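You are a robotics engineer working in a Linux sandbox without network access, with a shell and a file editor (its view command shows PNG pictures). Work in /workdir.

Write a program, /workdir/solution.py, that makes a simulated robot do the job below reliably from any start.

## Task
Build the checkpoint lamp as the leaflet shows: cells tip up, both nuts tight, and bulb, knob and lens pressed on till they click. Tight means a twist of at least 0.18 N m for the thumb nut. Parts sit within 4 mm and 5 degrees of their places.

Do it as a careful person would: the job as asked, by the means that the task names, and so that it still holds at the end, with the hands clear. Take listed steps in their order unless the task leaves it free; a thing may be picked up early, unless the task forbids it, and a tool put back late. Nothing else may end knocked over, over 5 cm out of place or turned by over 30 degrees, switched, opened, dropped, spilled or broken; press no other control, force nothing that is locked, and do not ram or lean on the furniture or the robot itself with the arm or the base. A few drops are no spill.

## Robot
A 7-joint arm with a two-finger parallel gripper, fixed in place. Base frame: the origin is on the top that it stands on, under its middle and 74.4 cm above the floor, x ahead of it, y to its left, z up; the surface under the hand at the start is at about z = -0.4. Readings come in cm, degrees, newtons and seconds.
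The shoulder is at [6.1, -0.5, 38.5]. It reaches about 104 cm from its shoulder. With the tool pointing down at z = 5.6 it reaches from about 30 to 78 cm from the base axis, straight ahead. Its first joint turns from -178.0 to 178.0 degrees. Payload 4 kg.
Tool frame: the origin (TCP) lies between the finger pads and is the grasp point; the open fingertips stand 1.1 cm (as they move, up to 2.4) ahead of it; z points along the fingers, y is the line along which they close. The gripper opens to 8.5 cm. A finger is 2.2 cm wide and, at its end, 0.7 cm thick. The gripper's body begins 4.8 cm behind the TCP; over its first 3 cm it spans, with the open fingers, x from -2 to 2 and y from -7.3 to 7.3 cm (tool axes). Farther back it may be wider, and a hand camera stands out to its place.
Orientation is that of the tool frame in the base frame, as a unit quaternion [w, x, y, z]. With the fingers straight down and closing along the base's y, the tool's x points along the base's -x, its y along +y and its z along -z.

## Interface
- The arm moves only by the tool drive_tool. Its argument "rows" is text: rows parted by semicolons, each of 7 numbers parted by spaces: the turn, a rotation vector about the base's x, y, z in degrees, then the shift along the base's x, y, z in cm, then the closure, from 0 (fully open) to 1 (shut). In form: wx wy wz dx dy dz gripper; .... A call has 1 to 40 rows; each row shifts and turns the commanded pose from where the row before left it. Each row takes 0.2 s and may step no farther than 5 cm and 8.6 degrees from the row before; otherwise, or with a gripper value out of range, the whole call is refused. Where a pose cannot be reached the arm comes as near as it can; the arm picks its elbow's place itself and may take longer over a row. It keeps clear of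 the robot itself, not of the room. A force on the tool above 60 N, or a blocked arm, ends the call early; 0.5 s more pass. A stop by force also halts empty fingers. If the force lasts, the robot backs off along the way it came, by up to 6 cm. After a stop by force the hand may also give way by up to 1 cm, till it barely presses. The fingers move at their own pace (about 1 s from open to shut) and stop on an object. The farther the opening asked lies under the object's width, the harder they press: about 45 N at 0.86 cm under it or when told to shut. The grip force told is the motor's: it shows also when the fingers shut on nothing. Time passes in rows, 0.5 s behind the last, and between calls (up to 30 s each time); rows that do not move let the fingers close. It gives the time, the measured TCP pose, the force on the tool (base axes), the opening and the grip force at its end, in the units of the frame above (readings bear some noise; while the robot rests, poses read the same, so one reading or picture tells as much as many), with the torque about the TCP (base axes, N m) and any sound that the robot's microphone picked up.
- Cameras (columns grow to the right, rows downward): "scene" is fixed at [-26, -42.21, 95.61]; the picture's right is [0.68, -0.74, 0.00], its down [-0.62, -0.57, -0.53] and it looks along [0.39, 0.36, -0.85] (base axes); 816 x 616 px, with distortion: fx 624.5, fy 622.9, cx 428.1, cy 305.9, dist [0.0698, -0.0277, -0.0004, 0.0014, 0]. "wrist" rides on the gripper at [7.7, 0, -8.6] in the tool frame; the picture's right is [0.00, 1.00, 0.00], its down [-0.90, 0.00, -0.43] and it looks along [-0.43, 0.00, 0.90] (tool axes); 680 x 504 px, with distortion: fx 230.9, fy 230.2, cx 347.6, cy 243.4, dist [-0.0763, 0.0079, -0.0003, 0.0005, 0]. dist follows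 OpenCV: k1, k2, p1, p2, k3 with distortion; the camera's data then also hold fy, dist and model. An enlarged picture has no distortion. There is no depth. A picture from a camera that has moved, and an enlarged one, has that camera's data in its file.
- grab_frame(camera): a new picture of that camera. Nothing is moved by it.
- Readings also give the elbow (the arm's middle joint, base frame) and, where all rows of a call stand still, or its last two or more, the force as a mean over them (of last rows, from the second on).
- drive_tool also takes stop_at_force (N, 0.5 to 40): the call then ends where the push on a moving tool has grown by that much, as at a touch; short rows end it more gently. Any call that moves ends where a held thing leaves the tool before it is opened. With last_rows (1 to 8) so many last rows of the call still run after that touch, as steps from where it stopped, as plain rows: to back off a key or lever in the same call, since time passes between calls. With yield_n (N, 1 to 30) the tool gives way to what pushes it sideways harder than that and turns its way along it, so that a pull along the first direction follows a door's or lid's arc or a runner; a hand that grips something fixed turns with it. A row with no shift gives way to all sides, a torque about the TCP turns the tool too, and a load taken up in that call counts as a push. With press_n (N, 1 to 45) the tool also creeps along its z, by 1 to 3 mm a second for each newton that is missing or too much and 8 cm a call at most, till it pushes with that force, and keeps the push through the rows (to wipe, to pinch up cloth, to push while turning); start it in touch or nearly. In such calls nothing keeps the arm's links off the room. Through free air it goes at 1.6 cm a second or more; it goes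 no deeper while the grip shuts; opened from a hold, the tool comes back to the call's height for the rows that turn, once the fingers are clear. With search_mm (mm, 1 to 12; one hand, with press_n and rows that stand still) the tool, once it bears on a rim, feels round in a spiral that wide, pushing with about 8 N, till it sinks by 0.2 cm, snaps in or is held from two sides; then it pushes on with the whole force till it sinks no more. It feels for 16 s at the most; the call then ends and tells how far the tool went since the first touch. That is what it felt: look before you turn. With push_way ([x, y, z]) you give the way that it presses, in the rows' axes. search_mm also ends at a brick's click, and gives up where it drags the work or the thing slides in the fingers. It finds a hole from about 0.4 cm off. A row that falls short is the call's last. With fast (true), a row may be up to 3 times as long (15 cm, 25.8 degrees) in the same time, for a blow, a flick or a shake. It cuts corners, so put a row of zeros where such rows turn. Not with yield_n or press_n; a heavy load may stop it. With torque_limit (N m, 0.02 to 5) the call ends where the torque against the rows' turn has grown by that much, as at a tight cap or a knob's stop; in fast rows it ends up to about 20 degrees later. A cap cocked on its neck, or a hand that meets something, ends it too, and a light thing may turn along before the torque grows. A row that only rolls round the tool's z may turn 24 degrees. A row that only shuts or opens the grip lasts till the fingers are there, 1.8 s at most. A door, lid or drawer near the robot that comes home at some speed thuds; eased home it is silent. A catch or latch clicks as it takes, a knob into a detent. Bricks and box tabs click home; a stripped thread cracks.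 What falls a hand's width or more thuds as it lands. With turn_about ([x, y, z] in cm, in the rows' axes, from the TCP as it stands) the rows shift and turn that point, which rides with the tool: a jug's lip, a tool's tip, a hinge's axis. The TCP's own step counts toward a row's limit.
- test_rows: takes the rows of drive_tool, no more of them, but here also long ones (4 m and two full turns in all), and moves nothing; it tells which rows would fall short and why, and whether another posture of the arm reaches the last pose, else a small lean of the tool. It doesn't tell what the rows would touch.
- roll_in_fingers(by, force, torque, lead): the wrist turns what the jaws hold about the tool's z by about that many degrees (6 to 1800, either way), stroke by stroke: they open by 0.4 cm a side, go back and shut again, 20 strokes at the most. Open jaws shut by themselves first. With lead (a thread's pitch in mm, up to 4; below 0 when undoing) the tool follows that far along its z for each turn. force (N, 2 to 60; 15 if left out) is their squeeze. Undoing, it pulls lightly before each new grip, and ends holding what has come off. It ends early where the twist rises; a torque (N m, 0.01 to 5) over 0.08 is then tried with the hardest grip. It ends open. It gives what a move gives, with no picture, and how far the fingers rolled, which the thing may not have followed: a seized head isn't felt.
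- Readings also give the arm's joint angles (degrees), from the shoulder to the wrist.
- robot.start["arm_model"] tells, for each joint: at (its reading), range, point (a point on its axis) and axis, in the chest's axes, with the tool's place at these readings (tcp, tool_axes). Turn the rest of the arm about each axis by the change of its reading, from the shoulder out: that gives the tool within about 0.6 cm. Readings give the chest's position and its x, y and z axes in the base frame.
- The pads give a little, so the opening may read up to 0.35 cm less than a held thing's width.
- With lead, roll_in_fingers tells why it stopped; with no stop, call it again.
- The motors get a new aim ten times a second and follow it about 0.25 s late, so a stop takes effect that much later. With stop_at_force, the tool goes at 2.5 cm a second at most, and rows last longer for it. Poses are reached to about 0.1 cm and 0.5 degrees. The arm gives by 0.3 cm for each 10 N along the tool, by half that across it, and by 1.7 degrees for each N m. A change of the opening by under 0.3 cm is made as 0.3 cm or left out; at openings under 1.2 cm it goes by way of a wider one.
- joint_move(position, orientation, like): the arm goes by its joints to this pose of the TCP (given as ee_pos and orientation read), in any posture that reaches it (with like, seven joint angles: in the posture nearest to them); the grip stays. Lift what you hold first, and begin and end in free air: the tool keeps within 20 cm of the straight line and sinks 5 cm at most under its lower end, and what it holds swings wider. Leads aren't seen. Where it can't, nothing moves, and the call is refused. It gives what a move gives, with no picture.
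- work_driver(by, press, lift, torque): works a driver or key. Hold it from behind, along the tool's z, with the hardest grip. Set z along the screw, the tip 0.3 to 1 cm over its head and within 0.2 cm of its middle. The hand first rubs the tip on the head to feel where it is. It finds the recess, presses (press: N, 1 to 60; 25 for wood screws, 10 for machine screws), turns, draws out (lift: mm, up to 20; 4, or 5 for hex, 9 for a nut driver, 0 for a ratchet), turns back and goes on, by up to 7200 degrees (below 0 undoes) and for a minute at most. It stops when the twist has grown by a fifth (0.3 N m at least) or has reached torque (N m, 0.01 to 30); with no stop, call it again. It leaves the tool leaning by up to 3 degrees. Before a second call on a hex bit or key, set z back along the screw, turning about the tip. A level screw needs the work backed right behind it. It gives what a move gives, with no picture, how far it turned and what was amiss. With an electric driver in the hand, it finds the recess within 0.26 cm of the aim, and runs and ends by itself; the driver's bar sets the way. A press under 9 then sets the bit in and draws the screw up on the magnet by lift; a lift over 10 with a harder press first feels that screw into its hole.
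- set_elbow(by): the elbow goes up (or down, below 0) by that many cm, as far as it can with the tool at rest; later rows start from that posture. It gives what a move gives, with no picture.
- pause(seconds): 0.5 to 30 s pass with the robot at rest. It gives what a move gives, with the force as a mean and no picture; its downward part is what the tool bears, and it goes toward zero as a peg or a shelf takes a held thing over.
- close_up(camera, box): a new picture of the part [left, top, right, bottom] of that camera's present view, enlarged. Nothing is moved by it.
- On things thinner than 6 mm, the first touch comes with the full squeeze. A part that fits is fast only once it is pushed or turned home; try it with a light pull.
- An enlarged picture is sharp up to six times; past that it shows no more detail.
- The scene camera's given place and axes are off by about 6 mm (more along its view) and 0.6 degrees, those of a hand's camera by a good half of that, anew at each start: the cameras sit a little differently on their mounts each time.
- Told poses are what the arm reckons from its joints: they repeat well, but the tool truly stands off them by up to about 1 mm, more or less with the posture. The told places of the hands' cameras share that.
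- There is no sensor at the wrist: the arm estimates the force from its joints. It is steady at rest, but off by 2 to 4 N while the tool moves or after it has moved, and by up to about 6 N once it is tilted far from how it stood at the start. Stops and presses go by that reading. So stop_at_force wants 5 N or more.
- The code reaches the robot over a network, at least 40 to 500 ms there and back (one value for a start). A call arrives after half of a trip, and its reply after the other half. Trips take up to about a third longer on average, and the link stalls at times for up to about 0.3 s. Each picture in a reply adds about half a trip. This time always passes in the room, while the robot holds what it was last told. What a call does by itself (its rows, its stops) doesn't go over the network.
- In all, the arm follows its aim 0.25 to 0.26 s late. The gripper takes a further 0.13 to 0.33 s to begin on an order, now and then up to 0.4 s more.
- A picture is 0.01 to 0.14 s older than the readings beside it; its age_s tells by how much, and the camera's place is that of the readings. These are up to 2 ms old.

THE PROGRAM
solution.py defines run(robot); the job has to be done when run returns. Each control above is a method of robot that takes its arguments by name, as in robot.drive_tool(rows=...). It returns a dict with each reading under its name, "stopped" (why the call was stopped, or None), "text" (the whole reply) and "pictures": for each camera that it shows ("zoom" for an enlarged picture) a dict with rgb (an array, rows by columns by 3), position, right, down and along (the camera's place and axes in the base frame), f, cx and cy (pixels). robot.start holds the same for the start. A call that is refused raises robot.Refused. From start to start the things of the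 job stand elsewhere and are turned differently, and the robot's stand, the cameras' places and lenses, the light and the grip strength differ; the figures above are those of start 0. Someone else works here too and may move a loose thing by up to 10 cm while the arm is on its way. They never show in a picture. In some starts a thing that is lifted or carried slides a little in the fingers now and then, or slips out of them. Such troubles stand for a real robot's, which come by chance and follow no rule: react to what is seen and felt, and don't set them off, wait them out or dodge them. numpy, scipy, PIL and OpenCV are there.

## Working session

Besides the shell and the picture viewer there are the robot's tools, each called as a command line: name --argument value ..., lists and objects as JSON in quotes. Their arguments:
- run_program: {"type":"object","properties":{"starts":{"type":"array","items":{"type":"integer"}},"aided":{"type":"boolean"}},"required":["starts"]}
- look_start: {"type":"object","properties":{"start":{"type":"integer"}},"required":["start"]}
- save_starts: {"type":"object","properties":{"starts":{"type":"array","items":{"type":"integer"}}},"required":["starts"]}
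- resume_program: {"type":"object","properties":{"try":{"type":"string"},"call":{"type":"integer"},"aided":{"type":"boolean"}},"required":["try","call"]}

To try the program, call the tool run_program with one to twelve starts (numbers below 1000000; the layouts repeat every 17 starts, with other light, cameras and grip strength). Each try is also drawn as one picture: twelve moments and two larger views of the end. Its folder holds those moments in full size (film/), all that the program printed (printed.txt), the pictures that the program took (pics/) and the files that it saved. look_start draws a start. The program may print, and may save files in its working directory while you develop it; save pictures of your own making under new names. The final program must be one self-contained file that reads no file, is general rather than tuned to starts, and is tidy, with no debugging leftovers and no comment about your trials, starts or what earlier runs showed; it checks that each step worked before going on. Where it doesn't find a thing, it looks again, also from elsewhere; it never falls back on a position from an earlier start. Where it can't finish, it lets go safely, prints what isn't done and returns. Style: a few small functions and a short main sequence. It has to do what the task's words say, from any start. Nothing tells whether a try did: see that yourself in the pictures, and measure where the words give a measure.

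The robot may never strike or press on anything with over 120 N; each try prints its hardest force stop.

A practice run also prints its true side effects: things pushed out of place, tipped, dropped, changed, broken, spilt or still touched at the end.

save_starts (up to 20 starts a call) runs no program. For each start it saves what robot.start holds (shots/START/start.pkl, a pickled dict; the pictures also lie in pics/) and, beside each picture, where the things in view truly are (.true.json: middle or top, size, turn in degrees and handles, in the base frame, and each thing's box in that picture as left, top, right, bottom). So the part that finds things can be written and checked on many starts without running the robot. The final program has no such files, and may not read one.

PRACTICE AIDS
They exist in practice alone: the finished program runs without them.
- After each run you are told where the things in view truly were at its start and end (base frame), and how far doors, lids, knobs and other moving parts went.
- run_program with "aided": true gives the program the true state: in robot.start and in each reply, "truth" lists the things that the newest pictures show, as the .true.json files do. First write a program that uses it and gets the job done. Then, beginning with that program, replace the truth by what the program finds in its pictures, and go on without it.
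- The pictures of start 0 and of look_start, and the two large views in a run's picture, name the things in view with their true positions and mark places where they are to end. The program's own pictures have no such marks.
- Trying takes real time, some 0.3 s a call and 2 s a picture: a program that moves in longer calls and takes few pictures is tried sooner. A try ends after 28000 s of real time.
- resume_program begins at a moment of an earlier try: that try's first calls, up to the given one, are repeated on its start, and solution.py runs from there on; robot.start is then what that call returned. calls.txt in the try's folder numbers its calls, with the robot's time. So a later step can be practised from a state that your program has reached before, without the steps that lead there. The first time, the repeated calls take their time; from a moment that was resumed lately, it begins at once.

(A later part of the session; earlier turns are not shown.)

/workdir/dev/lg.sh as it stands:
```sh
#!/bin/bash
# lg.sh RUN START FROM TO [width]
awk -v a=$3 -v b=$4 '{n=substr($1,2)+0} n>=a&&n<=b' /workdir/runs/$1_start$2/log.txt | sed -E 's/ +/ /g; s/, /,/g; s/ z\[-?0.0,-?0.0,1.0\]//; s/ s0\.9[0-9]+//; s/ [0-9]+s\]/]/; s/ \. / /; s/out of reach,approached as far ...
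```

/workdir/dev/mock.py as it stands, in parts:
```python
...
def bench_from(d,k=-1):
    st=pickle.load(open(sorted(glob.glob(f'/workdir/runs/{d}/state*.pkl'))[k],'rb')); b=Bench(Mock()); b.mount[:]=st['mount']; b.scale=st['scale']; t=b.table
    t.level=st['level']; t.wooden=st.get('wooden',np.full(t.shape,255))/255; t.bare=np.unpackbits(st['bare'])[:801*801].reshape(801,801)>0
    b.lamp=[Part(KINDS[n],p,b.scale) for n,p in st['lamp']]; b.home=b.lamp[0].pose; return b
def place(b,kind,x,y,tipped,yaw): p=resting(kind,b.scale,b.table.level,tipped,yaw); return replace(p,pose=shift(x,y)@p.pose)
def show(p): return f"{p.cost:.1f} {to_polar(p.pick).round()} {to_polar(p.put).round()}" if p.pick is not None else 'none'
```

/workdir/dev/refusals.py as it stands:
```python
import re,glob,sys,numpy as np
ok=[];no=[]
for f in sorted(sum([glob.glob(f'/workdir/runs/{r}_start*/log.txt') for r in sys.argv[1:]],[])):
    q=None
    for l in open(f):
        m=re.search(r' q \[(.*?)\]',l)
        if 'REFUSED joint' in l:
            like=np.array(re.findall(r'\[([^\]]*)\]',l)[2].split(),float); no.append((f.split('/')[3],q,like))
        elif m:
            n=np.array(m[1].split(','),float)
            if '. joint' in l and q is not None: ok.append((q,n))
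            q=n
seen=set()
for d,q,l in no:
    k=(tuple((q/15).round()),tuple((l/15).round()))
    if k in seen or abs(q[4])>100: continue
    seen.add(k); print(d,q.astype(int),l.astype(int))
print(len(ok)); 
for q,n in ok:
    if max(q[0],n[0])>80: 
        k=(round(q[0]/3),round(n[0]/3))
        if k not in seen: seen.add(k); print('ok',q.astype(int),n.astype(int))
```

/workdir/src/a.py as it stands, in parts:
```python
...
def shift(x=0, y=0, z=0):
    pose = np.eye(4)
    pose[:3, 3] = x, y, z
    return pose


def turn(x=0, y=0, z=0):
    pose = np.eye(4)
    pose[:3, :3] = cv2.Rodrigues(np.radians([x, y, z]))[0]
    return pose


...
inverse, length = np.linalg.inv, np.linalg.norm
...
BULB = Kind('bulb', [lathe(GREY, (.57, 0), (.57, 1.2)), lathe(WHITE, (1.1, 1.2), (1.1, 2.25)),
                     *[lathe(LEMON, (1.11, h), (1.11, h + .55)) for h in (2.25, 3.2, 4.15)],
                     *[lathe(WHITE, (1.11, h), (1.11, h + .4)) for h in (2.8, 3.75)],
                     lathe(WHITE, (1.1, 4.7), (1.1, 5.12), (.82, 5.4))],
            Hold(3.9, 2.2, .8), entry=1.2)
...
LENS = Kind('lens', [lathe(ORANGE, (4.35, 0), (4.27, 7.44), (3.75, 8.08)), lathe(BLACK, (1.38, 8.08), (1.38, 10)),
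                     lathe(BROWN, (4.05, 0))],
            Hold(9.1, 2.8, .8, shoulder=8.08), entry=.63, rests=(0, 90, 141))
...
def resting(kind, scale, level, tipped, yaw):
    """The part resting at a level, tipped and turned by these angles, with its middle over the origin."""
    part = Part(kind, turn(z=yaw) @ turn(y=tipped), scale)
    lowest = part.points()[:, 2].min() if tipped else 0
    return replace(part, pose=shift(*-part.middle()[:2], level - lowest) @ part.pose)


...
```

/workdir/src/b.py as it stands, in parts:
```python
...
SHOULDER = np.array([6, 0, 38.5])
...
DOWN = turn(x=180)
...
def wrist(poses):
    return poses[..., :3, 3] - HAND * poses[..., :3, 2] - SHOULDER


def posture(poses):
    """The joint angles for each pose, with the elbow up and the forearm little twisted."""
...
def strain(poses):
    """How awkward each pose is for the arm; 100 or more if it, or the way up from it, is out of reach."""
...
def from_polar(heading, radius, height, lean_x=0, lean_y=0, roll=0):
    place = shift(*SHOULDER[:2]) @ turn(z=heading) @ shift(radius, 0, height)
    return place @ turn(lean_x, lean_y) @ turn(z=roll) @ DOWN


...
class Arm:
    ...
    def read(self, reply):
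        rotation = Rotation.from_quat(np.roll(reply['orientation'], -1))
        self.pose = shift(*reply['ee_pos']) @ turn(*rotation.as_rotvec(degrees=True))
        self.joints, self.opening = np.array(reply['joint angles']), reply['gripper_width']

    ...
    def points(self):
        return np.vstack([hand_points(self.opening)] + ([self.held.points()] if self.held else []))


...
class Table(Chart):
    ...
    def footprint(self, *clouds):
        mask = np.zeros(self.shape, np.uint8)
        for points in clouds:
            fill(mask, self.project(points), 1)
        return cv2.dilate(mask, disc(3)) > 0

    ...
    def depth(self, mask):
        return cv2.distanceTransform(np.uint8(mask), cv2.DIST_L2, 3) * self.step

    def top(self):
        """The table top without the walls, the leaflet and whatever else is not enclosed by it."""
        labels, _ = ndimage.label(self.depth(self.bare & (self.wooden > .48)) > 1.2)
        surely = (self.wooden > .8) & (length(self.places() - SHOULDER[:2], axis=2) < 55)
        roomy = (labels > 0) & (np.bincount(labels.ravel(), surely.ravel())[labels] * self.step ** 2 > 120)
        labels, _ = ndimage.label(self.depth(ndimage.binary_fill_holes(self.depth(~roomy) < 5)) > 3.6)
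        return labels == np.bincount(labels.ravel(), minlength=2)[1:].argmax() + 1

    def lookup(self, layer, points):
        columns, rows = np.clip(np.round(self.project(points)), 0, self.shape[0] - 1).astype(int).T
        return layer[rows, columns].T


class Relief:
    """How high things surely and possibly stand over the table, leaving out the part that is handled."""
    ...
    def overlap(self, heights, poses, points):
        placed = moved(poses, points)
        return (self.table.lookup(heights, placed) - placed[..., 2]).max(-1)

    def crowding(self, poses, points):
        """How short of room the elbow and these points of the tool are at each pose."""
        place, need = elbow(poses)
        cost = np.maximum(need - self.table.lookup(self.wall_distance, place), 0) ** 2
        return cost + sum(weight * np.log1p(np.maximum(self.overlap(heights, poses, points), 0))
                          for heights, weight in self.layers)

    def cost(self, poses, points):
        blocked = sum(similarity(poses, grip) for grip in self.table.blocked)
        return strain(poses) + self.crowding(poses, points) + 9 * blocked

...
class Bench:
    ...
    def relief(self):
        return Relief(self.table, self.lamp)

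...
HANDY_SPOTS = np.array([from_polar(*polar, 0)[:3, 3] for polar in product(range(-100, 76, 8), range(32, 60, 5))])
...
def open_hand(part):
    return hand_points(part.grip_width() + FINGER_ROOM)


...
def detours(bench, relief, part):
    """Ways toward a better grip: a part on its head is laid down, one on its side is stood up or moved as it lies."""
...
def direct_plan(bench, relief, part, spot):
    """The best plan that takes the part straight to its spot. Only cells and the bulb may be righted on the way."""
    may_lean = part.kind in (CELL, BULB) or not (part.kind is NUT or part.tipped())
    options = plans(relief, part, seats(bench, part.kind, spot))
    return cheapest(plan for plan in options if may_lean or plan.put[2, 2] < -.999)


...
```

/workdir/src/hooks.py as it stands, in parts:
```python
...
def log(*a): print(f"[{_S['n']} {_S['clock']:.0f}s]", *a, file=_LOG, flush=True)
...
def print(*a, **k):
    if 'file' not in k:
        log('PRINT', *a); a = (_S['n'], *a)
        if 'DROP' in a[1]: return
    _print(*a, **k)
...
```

View /workdir/m.png

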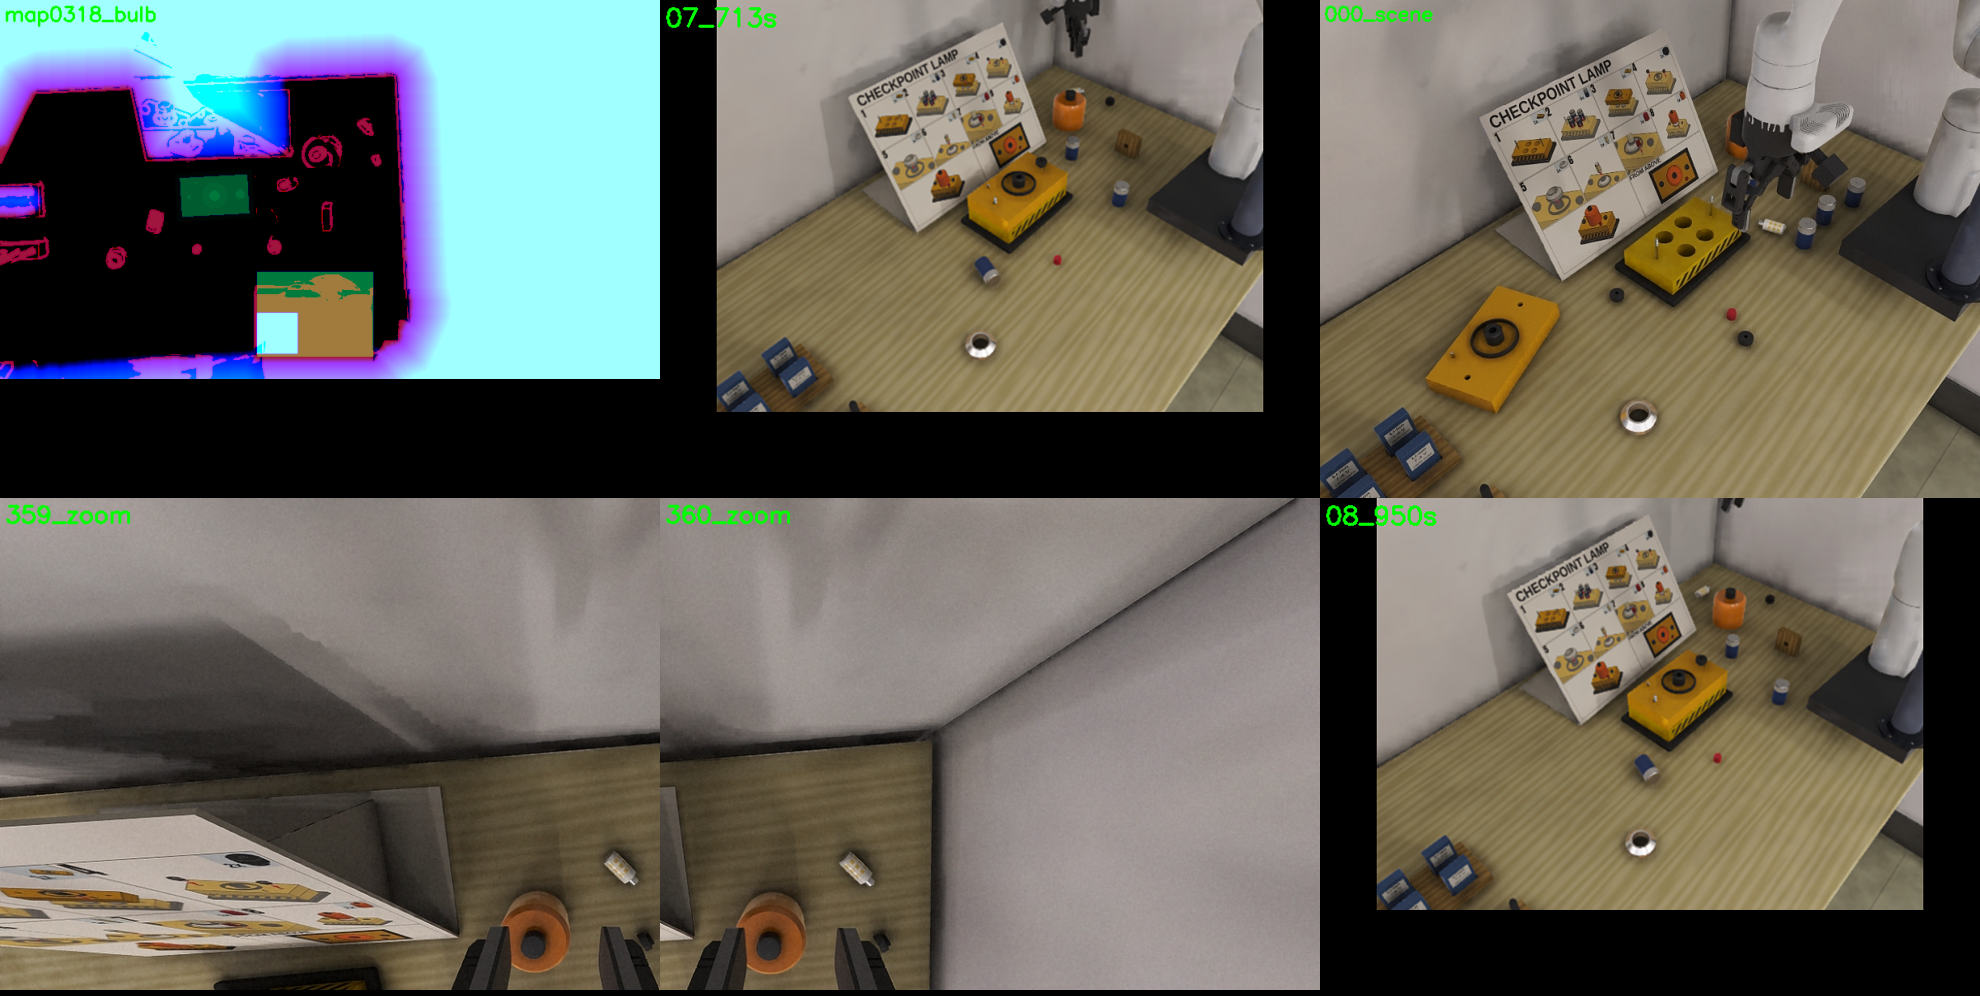

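```bash
cd /workdir && for s in 222 223 224 227 229 235; do echo == $s; grep -E "LOCATED lens|LAID lens|no lay lens|RIM|PRINT lens" runs/022_start$s/log.txt | cut -c1-200; done; python3 dev/refusals.py 022 | tail -30
```

```text
== 222
[527 1309s]   LOCATED lens tipped 0 score 0.52 true amber lens tilt 0 off [-0.17 -0.04 -0.11]
[557 1383s] LAID lens 90
[563 1404s]   LOCATED lens tipped 90 score 0.47 true amber lens tilt 90 off [ 0.46  0.75 -0.11]
[563 1404s] cheapest -> <plan 165.6 RIM [-91.0, 43.0, 5.0, 27.0, 48.0, -29.0] [-90.0, 38.0, 9.0, 0.0, 4.0, -0.0]>
[563 1404s] PRINT no lay lens
[569 1426s]   LOCATED lens tipped 90 score 0.47 true amber lens tilt 90 off [ 0.48  0.74 -0.11]
[607 1534s]   LOCATED lens tipped 0 score 0.47 true amber lens tilt 0 off [-0.16 -0.04 -0.11]
== 223
[594 1274s]   LOCATED lens tipped 0 score 0.52 true amber lens tilt 0 off [ 0.04 -0.13 -0.12]
[619 1330s] LAID lens 90
[625 1352s]   LOCATED lens tipped 90 score 0.49 true amber lens tilt 90 off [-0.82  0.68 -0.21]
[625 1352s] cheapest -> <plan 121.7 RIM [-54.0, 61.0, 4.0, -10.0, 54.0, 11.0] [-56.0, 53.0, 8.0, 0.0, 4.0, -4.0]>
[625 1352s] PRINT no lay lens
[631 1374s]   LOCATED lens tipped 90 score 0.50 true amber lens tilt 90 off [-0.82  0.71 -0.21]
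[660 1444s]   LOCATED lens tipped 0 score 0.47 true amber lens tilt 0 off [ 0.03 -0.   -0.12]
== 224
[537 1311s]   LOCATED lens tipped 0 score 0.61 true amber lens tilt 0 off [ 0.14  0.05 -0.17]
[567 1386s] LAID lens 90
[573 1405s]   LOCATED lens tipped 90 score 0.64 true amber lens tilt 90 off [-0.73  0.7  -0.25]
[573 1405s] cheapest -> <plan 222.0 RIM [-11.0, 49.0, 5.0, 19.0, 52.0, -20.0] [-10.0, 38.0, 9.0, 0.0, 4.0, -5.0]>
[573 1405s] PRINT no lay lens
[579 1427s]   LOCATED lens tipped 90 score 0.63 true amber lens tilt 90 off [-0.75  0.71 -0.25]
[611 1520s]   LOCATED lens tipped 0 score 0.64 true amber lens tilt 0 off [ 0.11 -0.03 -0.17]
== 227
[459 1082s]   LOCATED lens tipped 0 score 0.50 true amber lens tilt 0 off [-0.05 -0.02 -0.16]
[489 1156s] LAID lens 90
[495 1176s]   LOCATED lens tipped 90 score 0.50 true amber lens tilt 90 off [-0.81 -0.79 -0.14]
[495 1176s] cheapest -> <plan 113.0 RIM [63.0, 59.0, 4.0, 17.0, 52.0, -18.0] [64.0, 58.0, 8.0, 0.0, 4.0, -4.0]>
[495 1176s] PRINT no lay lens
[501 1198s]   LOCATED lens tipped 90 score 0.53 true amber lens tilt 90 off [-0.83 -0.77 -0.14]
[539 1300s]   LOCATED lens tipped 0 score 0.48 true amber lens tilt 0 off [ 0.04  0.14 -0.16]
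== 229
[449 1064s]   LOCATED lens tipped 0 score 0.54 true amber lens tilt 0 off [ 0.17 -0.08 -0.2 ]
[477 1125s] LAID lens 90
[483 1145s]   LOCATED lens tipped 90 score 0.60 true amber lens tilt 90 off [-0.38  0.42 -0.19]
[483 1145s] cheapest -> <plan 121.1 RIM [-52.0, 53.0, 5.0, -33.0, 44.0, 36.0] [-57.0, 47.0, 9.0, 1.0, 4.0, -18.0]>
[483 1145s] PRINT no lay lens
[489 1167s]   LOCATED lens tipped 90 score 0.61 true amber lens tilt 90 off [-0.38  0.43 -0.19]
[529 1277s]   LOCATED lens tipped 0 score 0.60 true amber lens tilt 0 off [ 0.12  0.   -0.2 ]
== 235
[524 1348s]   LOCATED lens tipped 0 score 0.60 true amber lens tilt 0 off [ 0.08 -0.11 -0.12]
[550 1408s] LAID lens 90
[556 1428s]   LOCATED lens tipped 90 score 0.52 true amber lens tilt 90 off [ 0.78  0.73 -0.19]
[556 1428s] cheapest -> <plan 122.0 RIM [-99.0, 49.0, 5.0, 22.0, 50.0, -23.0] [-96.0, 45.0, 9.0, -1.0, 4.0, 21.0]>
[556 1428s] PRINT no lay lens
[562 1451s]   LOCATED lens tipped 90 score 0.52 true amber lens tilt 90 off [ 0.76  0.71 -0.19]
[585 1531s] PRINT lens: the hand met something beside it
[600 1567s]   LOCATED lens tipped 90 score 0.50 true amber lens tilt 90 off [ 0.89  0.78 -0.19]
[638 1669s]   LOCATED lens tipped 0 score 0.49 true amber lens tilt 0 off [ 0.13 -0.03 -0.12]
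ok [ 84  47   1  77   0  54 -99] [ 78  34  -1  92   1  47 -50]
ok [ 78  41  -1 103   1  36   2] [ 82  41  -2 103   2  36  45]
ok [ 81  48  -2 104   3  29  44] [ 78  50  -1 108   3  22  59]
ok [79 49  0 90  0 41 30] [84 74  0 62 18 86 17]
ok [ 74  33   0 130 -19 -12 -15] [ 85  46   0 132 -41 -43   1]
ok [ 86  63  -3 130 -37 -57  -8] [ 67  49  -4 131   5 -27 -43]
ok [ 73  32   0 128 -21 -10 -16] [ 86  45   1 129 -47 -40   6]
ok [ 85  44   0 129 -46 -40   6] [ 74  32   1 127 -22  -9 -14]
ok [76 34 -2 95  1 50 27] [82 59 -1 78 16 86 15]
ok [85 43 -4 81  7 45 89] [96 60 -1 77 53 63 50]
ok [96 59 -2 76 53 64 50] [86 43 -2 80  5 46 89]
ok [86 43 -2 80  5 46 89] [ 63  28  -1 112   4  29  66]
ok [81 51 -2 76  2 53 67] [91 71  0 63 38 77 39]
ok [91 75  0 61 39 76 38] [81 54 -2 77  2 48 67]
ok [ 80  49   0  91   0  40 -76] [  85   50    2   86   -2   45 -132]
ok [  85   50    2   86   -2   45 -132] [  93   85    2   50   30   97 -153]
ok [  94   84    3   51   30   97 -153] [  84   49    1   86   -1   45 -133]
ok [ 82  58   0 129 -30 -50  -5] [ 72  45  -1 128  -9 -22 -21]
ok [92 73 -1 66 39 74 35] [82 52 -2 82  2 46 66]
ok [  85   50  -10  115   81   34 -116] [ 81  44  -5 116  53  19 -88]
ok [ 78  39   2 128 -15 -16 -22] [ 87  52   0 129 -41 -45  -1]
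ok [ 87  79   0  32  32 100  44] [79 56 -2 56  2 68 54]
ok [ 81  33  -2 120   2  27  55] [ 70  31  -1 128   4  18  15]
ok [ 68  36   0 128 -22 -14 -22] [ 81  50   0 127 -53 -43   3]
ok [ 82  63   1 126 -45 -56  -9] [ 67  46  -1 129 -14 -24 -31]
ok [ 67  22  -1 101   1  44   0] [81 31 -2 88  2 45 -1]
ok [93 42 -2 68  2 50 -1] [ 93  55   0  54   0  61 -24]
ok [94 73 -2 28  2 79  3] [96 73 -2 28  2 79 48]
ok [96 73 -2 28  2 79 48] [96 74  2 28 -2 69 17]
ok [ 96  75   0  27   0  58 -16] [ 98  76   0  38  18  34 -30]
```

```bash
cd /workdir && dev/lg.sh 022 225 146 216 170 | grep -vE " fit |joint|drive"; echo; dev/lg.sh 022 235 230 320 170 | grep -vE " fit |joint|drive"
```

```text
[146] measure cell score 0.38
[146] inspect -> 
[146] ==== install cover real 344 cpu 75
[146] find_loose cover -> <cover [41.96 6.17 -0.65] yaw-104.6 sc0.50>
[154] find_loose cover -> <cover [41.91 6.1 -0.65] yaw85.9 sc0.23>
[154] find_loose cover -> <cover [-15.36 -54.93 -0.65] yaw-101.9 sc0.06>
[154] unseen_spot -> [ 16.48 -20.47 0. ]
[159] find_loose cover -> <cover [-15.35 -54.96 -0.65] yaw-101.5 sc0.05>
[159] unseen_spot -> [ 16.48 -48.47 0. ]
[162] find_loose cover -> <cover [-15.41 -55.3 -0.65] yaw-101.9 sc0.05>
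[162] unseen_spot -> [12.48 15.53 0. ]
[168] find_loose cover -> <cover [-15.41 -55.3 -0.65] yaw-101.9 sc0.05>
[168] unseen_spot -> [56.48 7.53 0. ]
[174] find_loose cover -> <cover [-15.41 -55.3 -0.65] yaw-101.9 sc0.05>
[174] unseen_spot -> [16.48 -4.47 0. ]
[178] find_loose cover -> <cover [-15.41 -55.3 -0.65] yaw-101.9 sc0.05>
[178] unseen_spot -> [68.48 -0.47 0. ]
[182] find_loose cover -> <cover [-15.41 -55.3 -0.65] yaw-101.9 sc0.05>
[182] unseen_spot -> [52.48 23.53 0. ]
[187] find_loose cover -> <cover [-15.41 -55.3 -0.65] yaw-101.9 sc0.05>
[187] unseen_spot -> 
[187] locate FAILED it is nowhere to be seen
[187] PRINT cover: it is nowhere to be seen
[195] sight_lamp -> 
[195] recover -> 
[195] ==== install cover real 428 cpu 97
[195] find_loose cover -> <cover [41.92 6.13 -0.65] yaw-104.5 sc0.52>
[202] find_loose cover -> <cover [41.91 6.11 -0.65] yaw-104.5 sc0.52>
[202] locate cover -> <cover [41.91 6.11 -0.65] yaw-104.5 sc0.52>
[202] LOCATED cover tipped 0 score 0.52 true lamp cover tilt 0 off [-0.01 -0.01 -0.01]
[202] find_loose lens -> <lens [ 46.17 -11.09 -0.65] yaw0.0 sc0.05>
[202] cheapest -> <plan 0.0 [10.0,36.0,5.0,-0.0,0.0,-4.0] [-36.0,28.0,10.0,-0.0,-0.0,42.0]>
[202] cheapest -> <plan 8.0 [10.0,36.0,5.0,-0.0,0.0,-4.0] [-100.0,32.0,5.0,-0.0,-0.0,0.0]>
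[202] cheapest -> <plan 8.0 [10.0,36.0,5.0,-0.0,0.0,-4.0] [-100.0,32.0,5.0,-0.0,-0.0,0.0]>
[208] measure cover score 0.01
[208] pick FAILED it is no longer where it was seen
[208] PRINT cover: it is no longer where it was seen
[215] sight_lamp -> 
[215] recover -> 
[215] ==== install cover real 505 cpu 117
[215] find_loose cover -> <cover [35.58 9.35 -0.65] yaw-104.0 sc0.57>

[230] TRUE thumb nut off [ 0.01 -0.02 -0.06] tool [ 0.02 -0. 0.06] tilt 0 yaw 145.0 ,1.0] yaw150.2 sc0.39>
[230] sight_lamp -> 
[232] TRUE thumb nut off [ 0.03 -0.07 -0.07] tool [ 0.08 -0.01 0.07] tilt 0 yaw 132.0 ,1.0] yaw137.2 sc0.39>
[232] stud_offset -> [-0.04 -0.01 0. ]
[232] aim -> [ 12.56 -30.32 10.28][0.2,0.1,4.2]
[238] insert -> 
[239] roll_ by=700 torque=0.3 [12.47,-30.42,10.79] F [1.1,0.6,0.5] Tz 0.11 w 3.85 q [-48,43,44,133,-67,32,-87] fingers rolled: 700.0 / strokes: 5
[242] set_e by=30 [12.51,-30.38,14.63] F [0.0,-0.1,0.0] Tz 0.11 w 3.35 q [-62,30,22,131,-30,24,-124] OOR: row 1
[246] sight_lamp -> 
[248] measure thumb nut score 0.66
[248] inspect -> 
[248] find_loose bulb -> <bulb [ 9.67 -72.02 0.68] z[-0.284,0.959,0.0] yaw106.5 sc0.38>
[255] find_loose bulb -> <bulb [ 9.85 -72.06 0.68] z[-0.281,0.96,0.0] yaw106.3 sc0.54>
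[255] locate bulb -> <bulb [ 9.85 -72.06 0.68] z[-0.281,0.96,0.0] yaw106.3 sc0.54>
[255] LOCATED bulb tipped 90 score 0.54 true plug-in bulb tilt 90 off [ 0.31 -0.07 -0.08]
[255] find_loose lens -> <lens [ -8.85 -52.12 -0.38] yaw0.0 sc0.04>
[255] cheapest -> <plan 12.9 ENDS [-87.0,70.0,2.0,-0.0,-0.0,104.0] [-12.0,57.0,2.0,-0.0,-0.0,57.0]>
[260] measure bulb score 0.31
[264] pick -> 
[279] LAID bulb 90
[279] ==== install bulb real 748 cpu 127
[279] find_loose bulb -> <bulb [ 9.41 -60.91 -0.38] yaw0.0 sc0.09>
[279] unseen_spot -> [ 8.99 -69.53 0. ]
[284] find_loose bulb -> <bulb [ 9.38 -60.88 -0.38] yaw0.0 sc0.09>
[284] unseen_spot -> [ -3.01 -57.53 0. ]
[287] find_loose bulb -> <bulb [ 9.41 -60.93 -0.38] yaw0.0 sc0.08>
[287] unseen_spot -> [ 8.99 -45.53 0. ]
[290] find_loose bulb -> <bulb [ 9.17 -61.41 -0.38] yaw0.0 sc0.09>
[290] unseen_spot -> [ -3.01 -29.53 0. ]
[293] find_loose bulb -> <bulb [ 9.17 -61.41 -0.38] yaw0.0 sc0.09>
[293] unseen_spot -> [ 28.99 -25.53 0. ]
[297] find_loose bulb -> <bulb [ 9.17 -61.41 -0.38] yaw0.0 sc0.09>
[297] unseen_spot -> 
[297] locate FAILED it is nowhere to be seen
[297] PRINT bulb: it is nowhere to be seen
[303] sight_lamp -> 
[303] recover -> 
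[303] ==== install bulb real 987 cpu 228
[303] find_loose bulb -> <bulb [ 63.37 -14.09 0.68] z[-0.722,0.692,0.0] yaw136.2 sc0.42>
[310] find_loose bulb -> <bulb [ 63.44 -13.99 0.68] z[-0.71,0.705,0.0] yaw135.2 sc0.58>
[310] locate bulb -> <bulb [ 63.44 -13.99 0.68] z[-0.71,0.705,0.0] yaw135.2 sc0.58>
[310] LOCATED bulb tipped 90 score 0.58 true plug-in bulb tilt 90 off [ 0.19 -0.03 -0.08]
[310] find_loose lens -> 
[310] cheapest -> <plan 5.9 [-11.0,55.0,2.0,-25.0,-37.0,-34.0] [-67.0,29.0,13.0,33.0,31.0,-47.0]>
[310] cheapest -> <plan 8.0 [-12.0,56.0,2.0,0.0,0.0,-33.0] [-12.0,56.0,2.0,-0.0,0.0,27.0]>
[310] cheapest -> <plan 14.4 ENDS [-12.0,57.0,2.0,-4.0,3.0,57.0] [-20.0,52.0,2.0,-5.0,-2.0,110.0]>
[310] cheapest -> <plan 8.0 [-12.0,56.0,2.0,0.0,0.0,-33.0] [-12.0,56.0,2.0,-0.0,0.0,27.0]>
[316] measure bulb score 0.41
[320] pick -> 
```

```bash
cd /workdir && cat > dev/t31.py <<'E'
exec(open('/workdir/dev/mock.py').read())
b=bench_from('022_start224',4)
p=place(b,BULB,56.6,-10.6,90,44.6); lens=place(b,LENS,49.6,.8,0,0)
b.table.bare|=b.table.footprint(p.points())
r=Relief(b.table,b.lamp+[lens])
d=direct_plan(b,r,p,(0,0,4.56)); print(show(d))
for t in (d.pick,d.put):
    print(strain(t[None]),r.crowding(t[None],open_hand(p)),[r.overlap(h,t[None],open_hand(p)) for h,w in r.layers],wrist(t)+SHOULDER, b.table.lookup(r.wall_distance,(wrist(t)+SHOULDER)[None]))
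for x in detours(b,r,p): print(show(x))
regrip = shift(z=3.9) @ turn(z=180) @ DOWN @ turn(y=-45) @ shift(z=-2)
rests = np.array([resting(BULB, b.scale, b.table.level, 90, yaw).pose for yaw in range(0, 360, 15)])
room = b.table.lookup(b.table.depth(r.likely < b.table.level + .5), HANDY_SPOTS)-3
op=b.table.lookup(b.table.depth(b.table.top()),HANDY_SPOTS)
for s,ro,o in zip(HANDY_SPOTS,room,op):
    if ro>0: c=r.cost(shift(*s)@rests@regrip,open_hand(p)); print(s[:2].round(),'room %.1f open %.0f'%(ro,o),np.minimum(c,99).round().astype(int))
E
python3 dev/t31.py
```

```text
15.5 [-10.  53.   3. -29.  20.  55.] [ 48.  45.  13.  31. -45.  35.]
[1.51] [9.48] [array([-0.21]), array([0.16]), array([0.16]), array([42.67]), array([49.55])] [70.56  3.17 27.91] [1.4]
[4.46] [0.] [array([-1.15]), array([-1.15]), array([-1.15]), array([-1.15]), array([-1.15])] [32.54  8.12 31.2 ] [29.37]
14.9 [-11.  52.   2.  -4.   3.  55.] [ -3.  57.   2.  -5.  -2. 108.]
17.9 [-12.  52.   2.  -6.  -8. -34.] [ -4.  57.   2.   1. -10.   4.]
[ 34. -15.] room 3.2 open 6 [99 99 99 99 99 99 99 99 99 99 99 99 99 99 99 99 99 99 99 99 99 99 99 99]
[ 39. -17.] room 0.8 open 4 [99 99 99 99 99 99 99 99 99 99 99 99 99 99 99 99 99 99 99 99 99 99 99 99]
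[ 36. -11.] room 6.7 open 10 [99 99 99 99 99 99 99 99 99 99 99 99 99 99 99 99 99 99 99 99 99 99 99 99]
[ 41. -13.] room 1.5 open 8 [99 99 99 99 99 99 99 99 99 99 99 99 99 99 99 99 99 99 99 99 99 99 99 99]
[37. -7.] room 4.5 open 14 [99 99 99 99 99 99 99 99 99 99 99 99 99 99 99 99 99 99 99 99 99 99 99 99]
[42. -8.] room 3.6 open 13 [99 99 99 99 99 99 99 99 99 99 99 99 99 99 99 99 99 99 99 99 99 99 99 99]
[47. -9.] room 0.8 open 11 [99 99 99 99 99 99 99 99 99 31 99 99 99 99 99 99 99 99 99 99 99 99 99 99]
[ 52. -10.] room 2.4 open 10 [99 99 99 33 37 36 99 99 99 31 31 99 99 99 99 99 99 99 99 99 99 99 99 99]
[38. -2.] room 2.0 open 18 [99 99 99 99 99 99 99 99 99 99 99 99 99 99 99 99 99 99 99 99 99 99 99 99]
[58. -4.] room 2.0 open 13 [99 99 99 99 14 31 37 38 99 32 30 31 32 99 99 99 99 99 99 99 99 99 99 99]
[63. -4.] room 5.4 open 8 [99 99 99 99 99 24 16 16 99 29 24 24 24 99 99 99 99 99 99 99 99 99 99 99]
[38.  2.] room 1.5 open 15 [99 99 99 99 99 99 99 99 99 99 99 99 99 99 99 99 99 99 99 99 99 99 99 99]
[58.  4.] room 1.5 open 8 [99 99 99 99 40 38 38 35 99 99 36 33 32 34 99 99 99 99 99 99 99 99 99 99]
[63.  4.] room 5.1 open 8 [99 99 99 99 99 43 39 40 35 99 31 27 24 24 99 99 99 99 99 99 99 99 99 99]
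[37.  7.] room 1.2 open 14 [99 99 99 99 99 99 99 99 99 99 99 99 99 99 99 99 99 99 99 99 99 99 99 99]
[43. 20.] room 0.8 open 4 [99 99 99 99 99 99 99 99 99 99 99 31 99 99 99 99 72 99 99 99 99 99 99 99]
[32. 19.] room 1.3 open 15 [99 99 99 99 99 99 99 99 99 99 99 99 99 99 99 99 99 99 99 99 99 99 99 99]
[26. 25.] room 0.1 open 19 [99 99 99 99 99 99 99 99 99 99 99 99 99 99 99 99 99 99 99 99 99 99 99 99]
[22. 28.] room 3.7 open 16 [99 99 99 99 99 99 99 99 99 99 99 99 99 99 99 99 99 99 99 99 99 99 99 99]
[25. 32.] room 1.1 open 21 [99 99 99 99 99 99 99 99 99 99 99 99 99 99 99 99 99 99 99 34 99 99 99 99]
[18. 30.] room 6.5 open 13 [99 99 99 99 99 99 99 99 99 99 99 99 99 99 99 99 99 99 99 99 99 99 99 99]
[20. 34.] room 1.8 open 17 [99 99 99 99 99 99 99 99 99 99 99 99 99 99 99 99 99 99 99 99 99 99 99 99]
[24. 44.] room 0.8 open 22 [34 37 99 99 99 99 99 99 10 13 54 99 99 99 99 70 99 99 27 29 99 99 99 34]
[25. 48.] room 0.1 open 20 [37 37 99 99 99 99 99 99 19 20 42 86 99 99 53  7  8 27 31 31 99 99 34 37]
```

```bash
cd /workdir && cat >> dev/t31.py <<'E'
print('---')
for s in ((22,28,0),(24,44,0),(37,-7,0),(58,-4,0)):
    P=shift(*s)@rests@regrip
    print(s); print(' strain',strain(P).round().astype(int)); print(' crowd ',r.crowding(P,open_hand(p)).round().astype(int)); print(' sure  ',r.overlap(r.sure,P,open_hand(p)).round(1)); print(' reach ',length(wrist(P),axis=1).round().astype(int)); print(posture(P).round().astype(int).T[4:])
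E
python3 dev/t31.py | sed -n '/^---/,$p'
```

```text
---
(22, 28, 0)
 strain [105 105 106 106 106 106 106 105 105 106 106 107 103 103 103 103 103 103 103 103 103 107 106 106]
 crowd  [ 26  28  28  29  22  23   5   4   5  14  69 168 347 436 419 137  24   8  22  16  25  24  29  28]
 sure   [ 3.   3.5  3.5  4.1  3.5  3.5 -0.1 -0.1 -0.1 -0.1 -0.1 -0.1 86.4 80.8 86.4 80.8  3.9 -0.1 -0.1 -0.1  3.5  3.5  4.1  3.5]
 reach  [51 54 57 58 59 58 57 55 51 48 43 38 33 27 22 18 16 18 22 27 32 38 43 48]
[[ -27  -19  -13   -6    0    6   12   19   27   37   50   68  -88  -64  -47  -35    0   34   46   63   87  -69  -50  -37]
 [  61   67   72   76   77   76   73   68   61   54   47   42  -43  -52  -72 -101 -126 -102  -73  -52  -43   42   47   54]
 [ 168  169  172  175  180 -176 -172 -169 -168 -170 -176 -188  -26  -45  -56  -50    0   50   56   46   27  189  176  170]]
(24, 44, 0)
 strain [  4   5 105 105 106 106 105 105   5   4   5 105 106 103   3   3 103 103   3   3 103 106 105   4]
 crowd  [ 30  33  33  29  14   8   5   5   5   8  44 100 147 146 145  22   6   9  24  29  28  32  33  33]
 sure   [ 4.1  5.7  5.7  5.7  0.6 -0.1 -0.1 -0.1 -0.1 -0.1 -0.1 -0.1  0.2 -0.1 75.1 -0.1 -0.1  0.2  3.5  5.7  5.7  5.7  5.7  5.7]
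 reach  [63 67 70 72 73 73 72 70 67 63 58 53 47 41 35 30 27 27 30 35 40 47 53 58]
[[ -31  -24  -18  -11   -4    3   11   18   24   31   40   53   72  -83  -56  -33  -11   11   32   55   82  -72  -53  -41]
 [  77   88   99  107  108  108  107  100   89   77   66   55   47  -45  -51  -64  -77  -77  -65  -52  -45   47   55   66]
 [ 152  154  159  166  175 -176 -166 -159 -154 -152 -152 -156 -166   -1  -15  -18   -9    8   18   16    2  166  156  152]]
(37, -7, 0)
 strain [106 106 105 105 106 106 107 109 103 103 103 103 103 103 103 103 108 106 106 105 105 106 106 106]
 crowd  [ 21  22  25  26  26  22   5   5   5   5   5   5 603 771 800 772 737 679 604 527 421 216  82  26]
 sure   [ 2.8  2.9  2.9  2.9  2.8  1.8 -0.1 -0.1 -0.1 -0.1 -0.1 -0.1 -0.1 -0.1 -0.1 -0.1  2.3  5.9  5.5  6.3  3.7 -0.1 -0.1  1.8]
 reach  [58 57 54 51 48 43 38 33 28 22 18 16 17 21 26 31 37 42 47 50 54 56 57 58]
[[   5   12   18   26   35   48   65   89  -67  -49  -37   -8   33   45   60   83  -72  -52  -38  -28  -20  -14   -7   -1]
 [  75   72   68   62   55   48   43   42  -50  -69  -98 -127 -107  -77  -54  -43   42   46   53   60   66   71   74   76]
 [-176 -172 -169 -168 -170 -176 -187 -204  -44  -57  -54  -11   48   59   49   31  192  178  171  169  169  171  175  179]]
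(58, -4, 0)
 strain [106 105 105 104   4   4   4   5 106   3   3   3   3   3   3 103 105   4   4   4   4 105 105 106]
 crowd  [ 35  35  32  18  10  17  33  33  33  29  27  29  29 211 512 675 717 697 591 456 294 147  63  35]
 sure   [ 6.9  6.9  5.2  0.8 -0.1  0.5  5.5  5.5  5.5  5.5  4.7  5.5  5.5  5.5  5.5  0.5 -0.1  2.7  2.7  3.   0.9  0.3  3.7  6.9]
 reach  [78 77 75 72 68 63 58 52 46 40 35 32 31 33 38 43 49 55 61 66 70 74 76 78]
[[   2   10   17   24   30   38   48   64   88  -64  -38  -15    6   28   52   81  -73  -54  -42  -33  -26  -20  -13   -5]
 [ 109  108  105  102   87   74   61   51   45  -46  -55  -65  -67  -59  -49  -44   48   57   69   82   96  104  107  109]
 [-177 -168 -158 -149 -146 -146 -148 -155 -168   -3  -11   -7    3   11    8   -6  159  150  146  146  148  155  164  173]]
```

```bash
cd /workdir && mkdir -p old/v7 && cp src/*.py old/v7/ && cat > dev/t32.py <<'E'
exec(open('/workdir/dev/mock.py').read())
import re,os
for d in sorted(glob.glob('runs/021_*')+glob.glob('runs/022_*')):
    fs=sorted(glob.glob(d+'/state*.pkl')); ns=[int(f[-8:-4]) for f in fs]; out=[]; cache={}; first=False
    for l in open(d+'/log.txt'):
        if ' locate ' in l: first=True; kind=l.split('locate')[1].split('->')[0]
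        m=re.match(r'\[(\d+) .*cheapest -> <plan ([\d.]+) (\[.*?\]) (\[.*?\])',l)
        if m and first:
            first=False
            k=min(np.searchsorted(ns,int(m[1])),len(ns)-1)
            if k not in cache: b=bench_from(os.path.basename(d),k); cache={k:(b,b.relief())}
            b,r=cache[k]
            for p in (m[3],m[4]):
                t=from_polar(*eval(p)); w=b.table.lookup(r.wall_distance,(wrist(t)+SHOULDER)[None])[0]
                if w<11: out.append((kind,m[2],round(float(w),1),t[:2,3].round().tolist()))
    print(d[-3:],out)
E
python3 dev/t32.py
```

```text
204 []
205 []
206 []
207 []
208 []
209 []
210 [(' bulb ', '137.0', 10.7, [45.0, -13.0])]
211 []
214 []
216 []
218 []
220 []
222 []
223 []
224 [(' bulb ', '14.8', 3.3, [58.0, -9.0]), (' bulb ', '14.7', 0.0, [58.0, -9.0]), (' bulb ', '26.1', 2.6, [58.0, -9.0]), (' bulb ', '15.0', 7.9, [63.0, -2.0]), (' bulb ', '27.0', 8.1, [63.0, -2.0]), (' bulb ', '14.9', 0.0, [58.0, -9.0])]
225 []
227 []
229 []
232 [(' cell ', '17.0', 10.7, [39.0, -39.0])]
235 []
```

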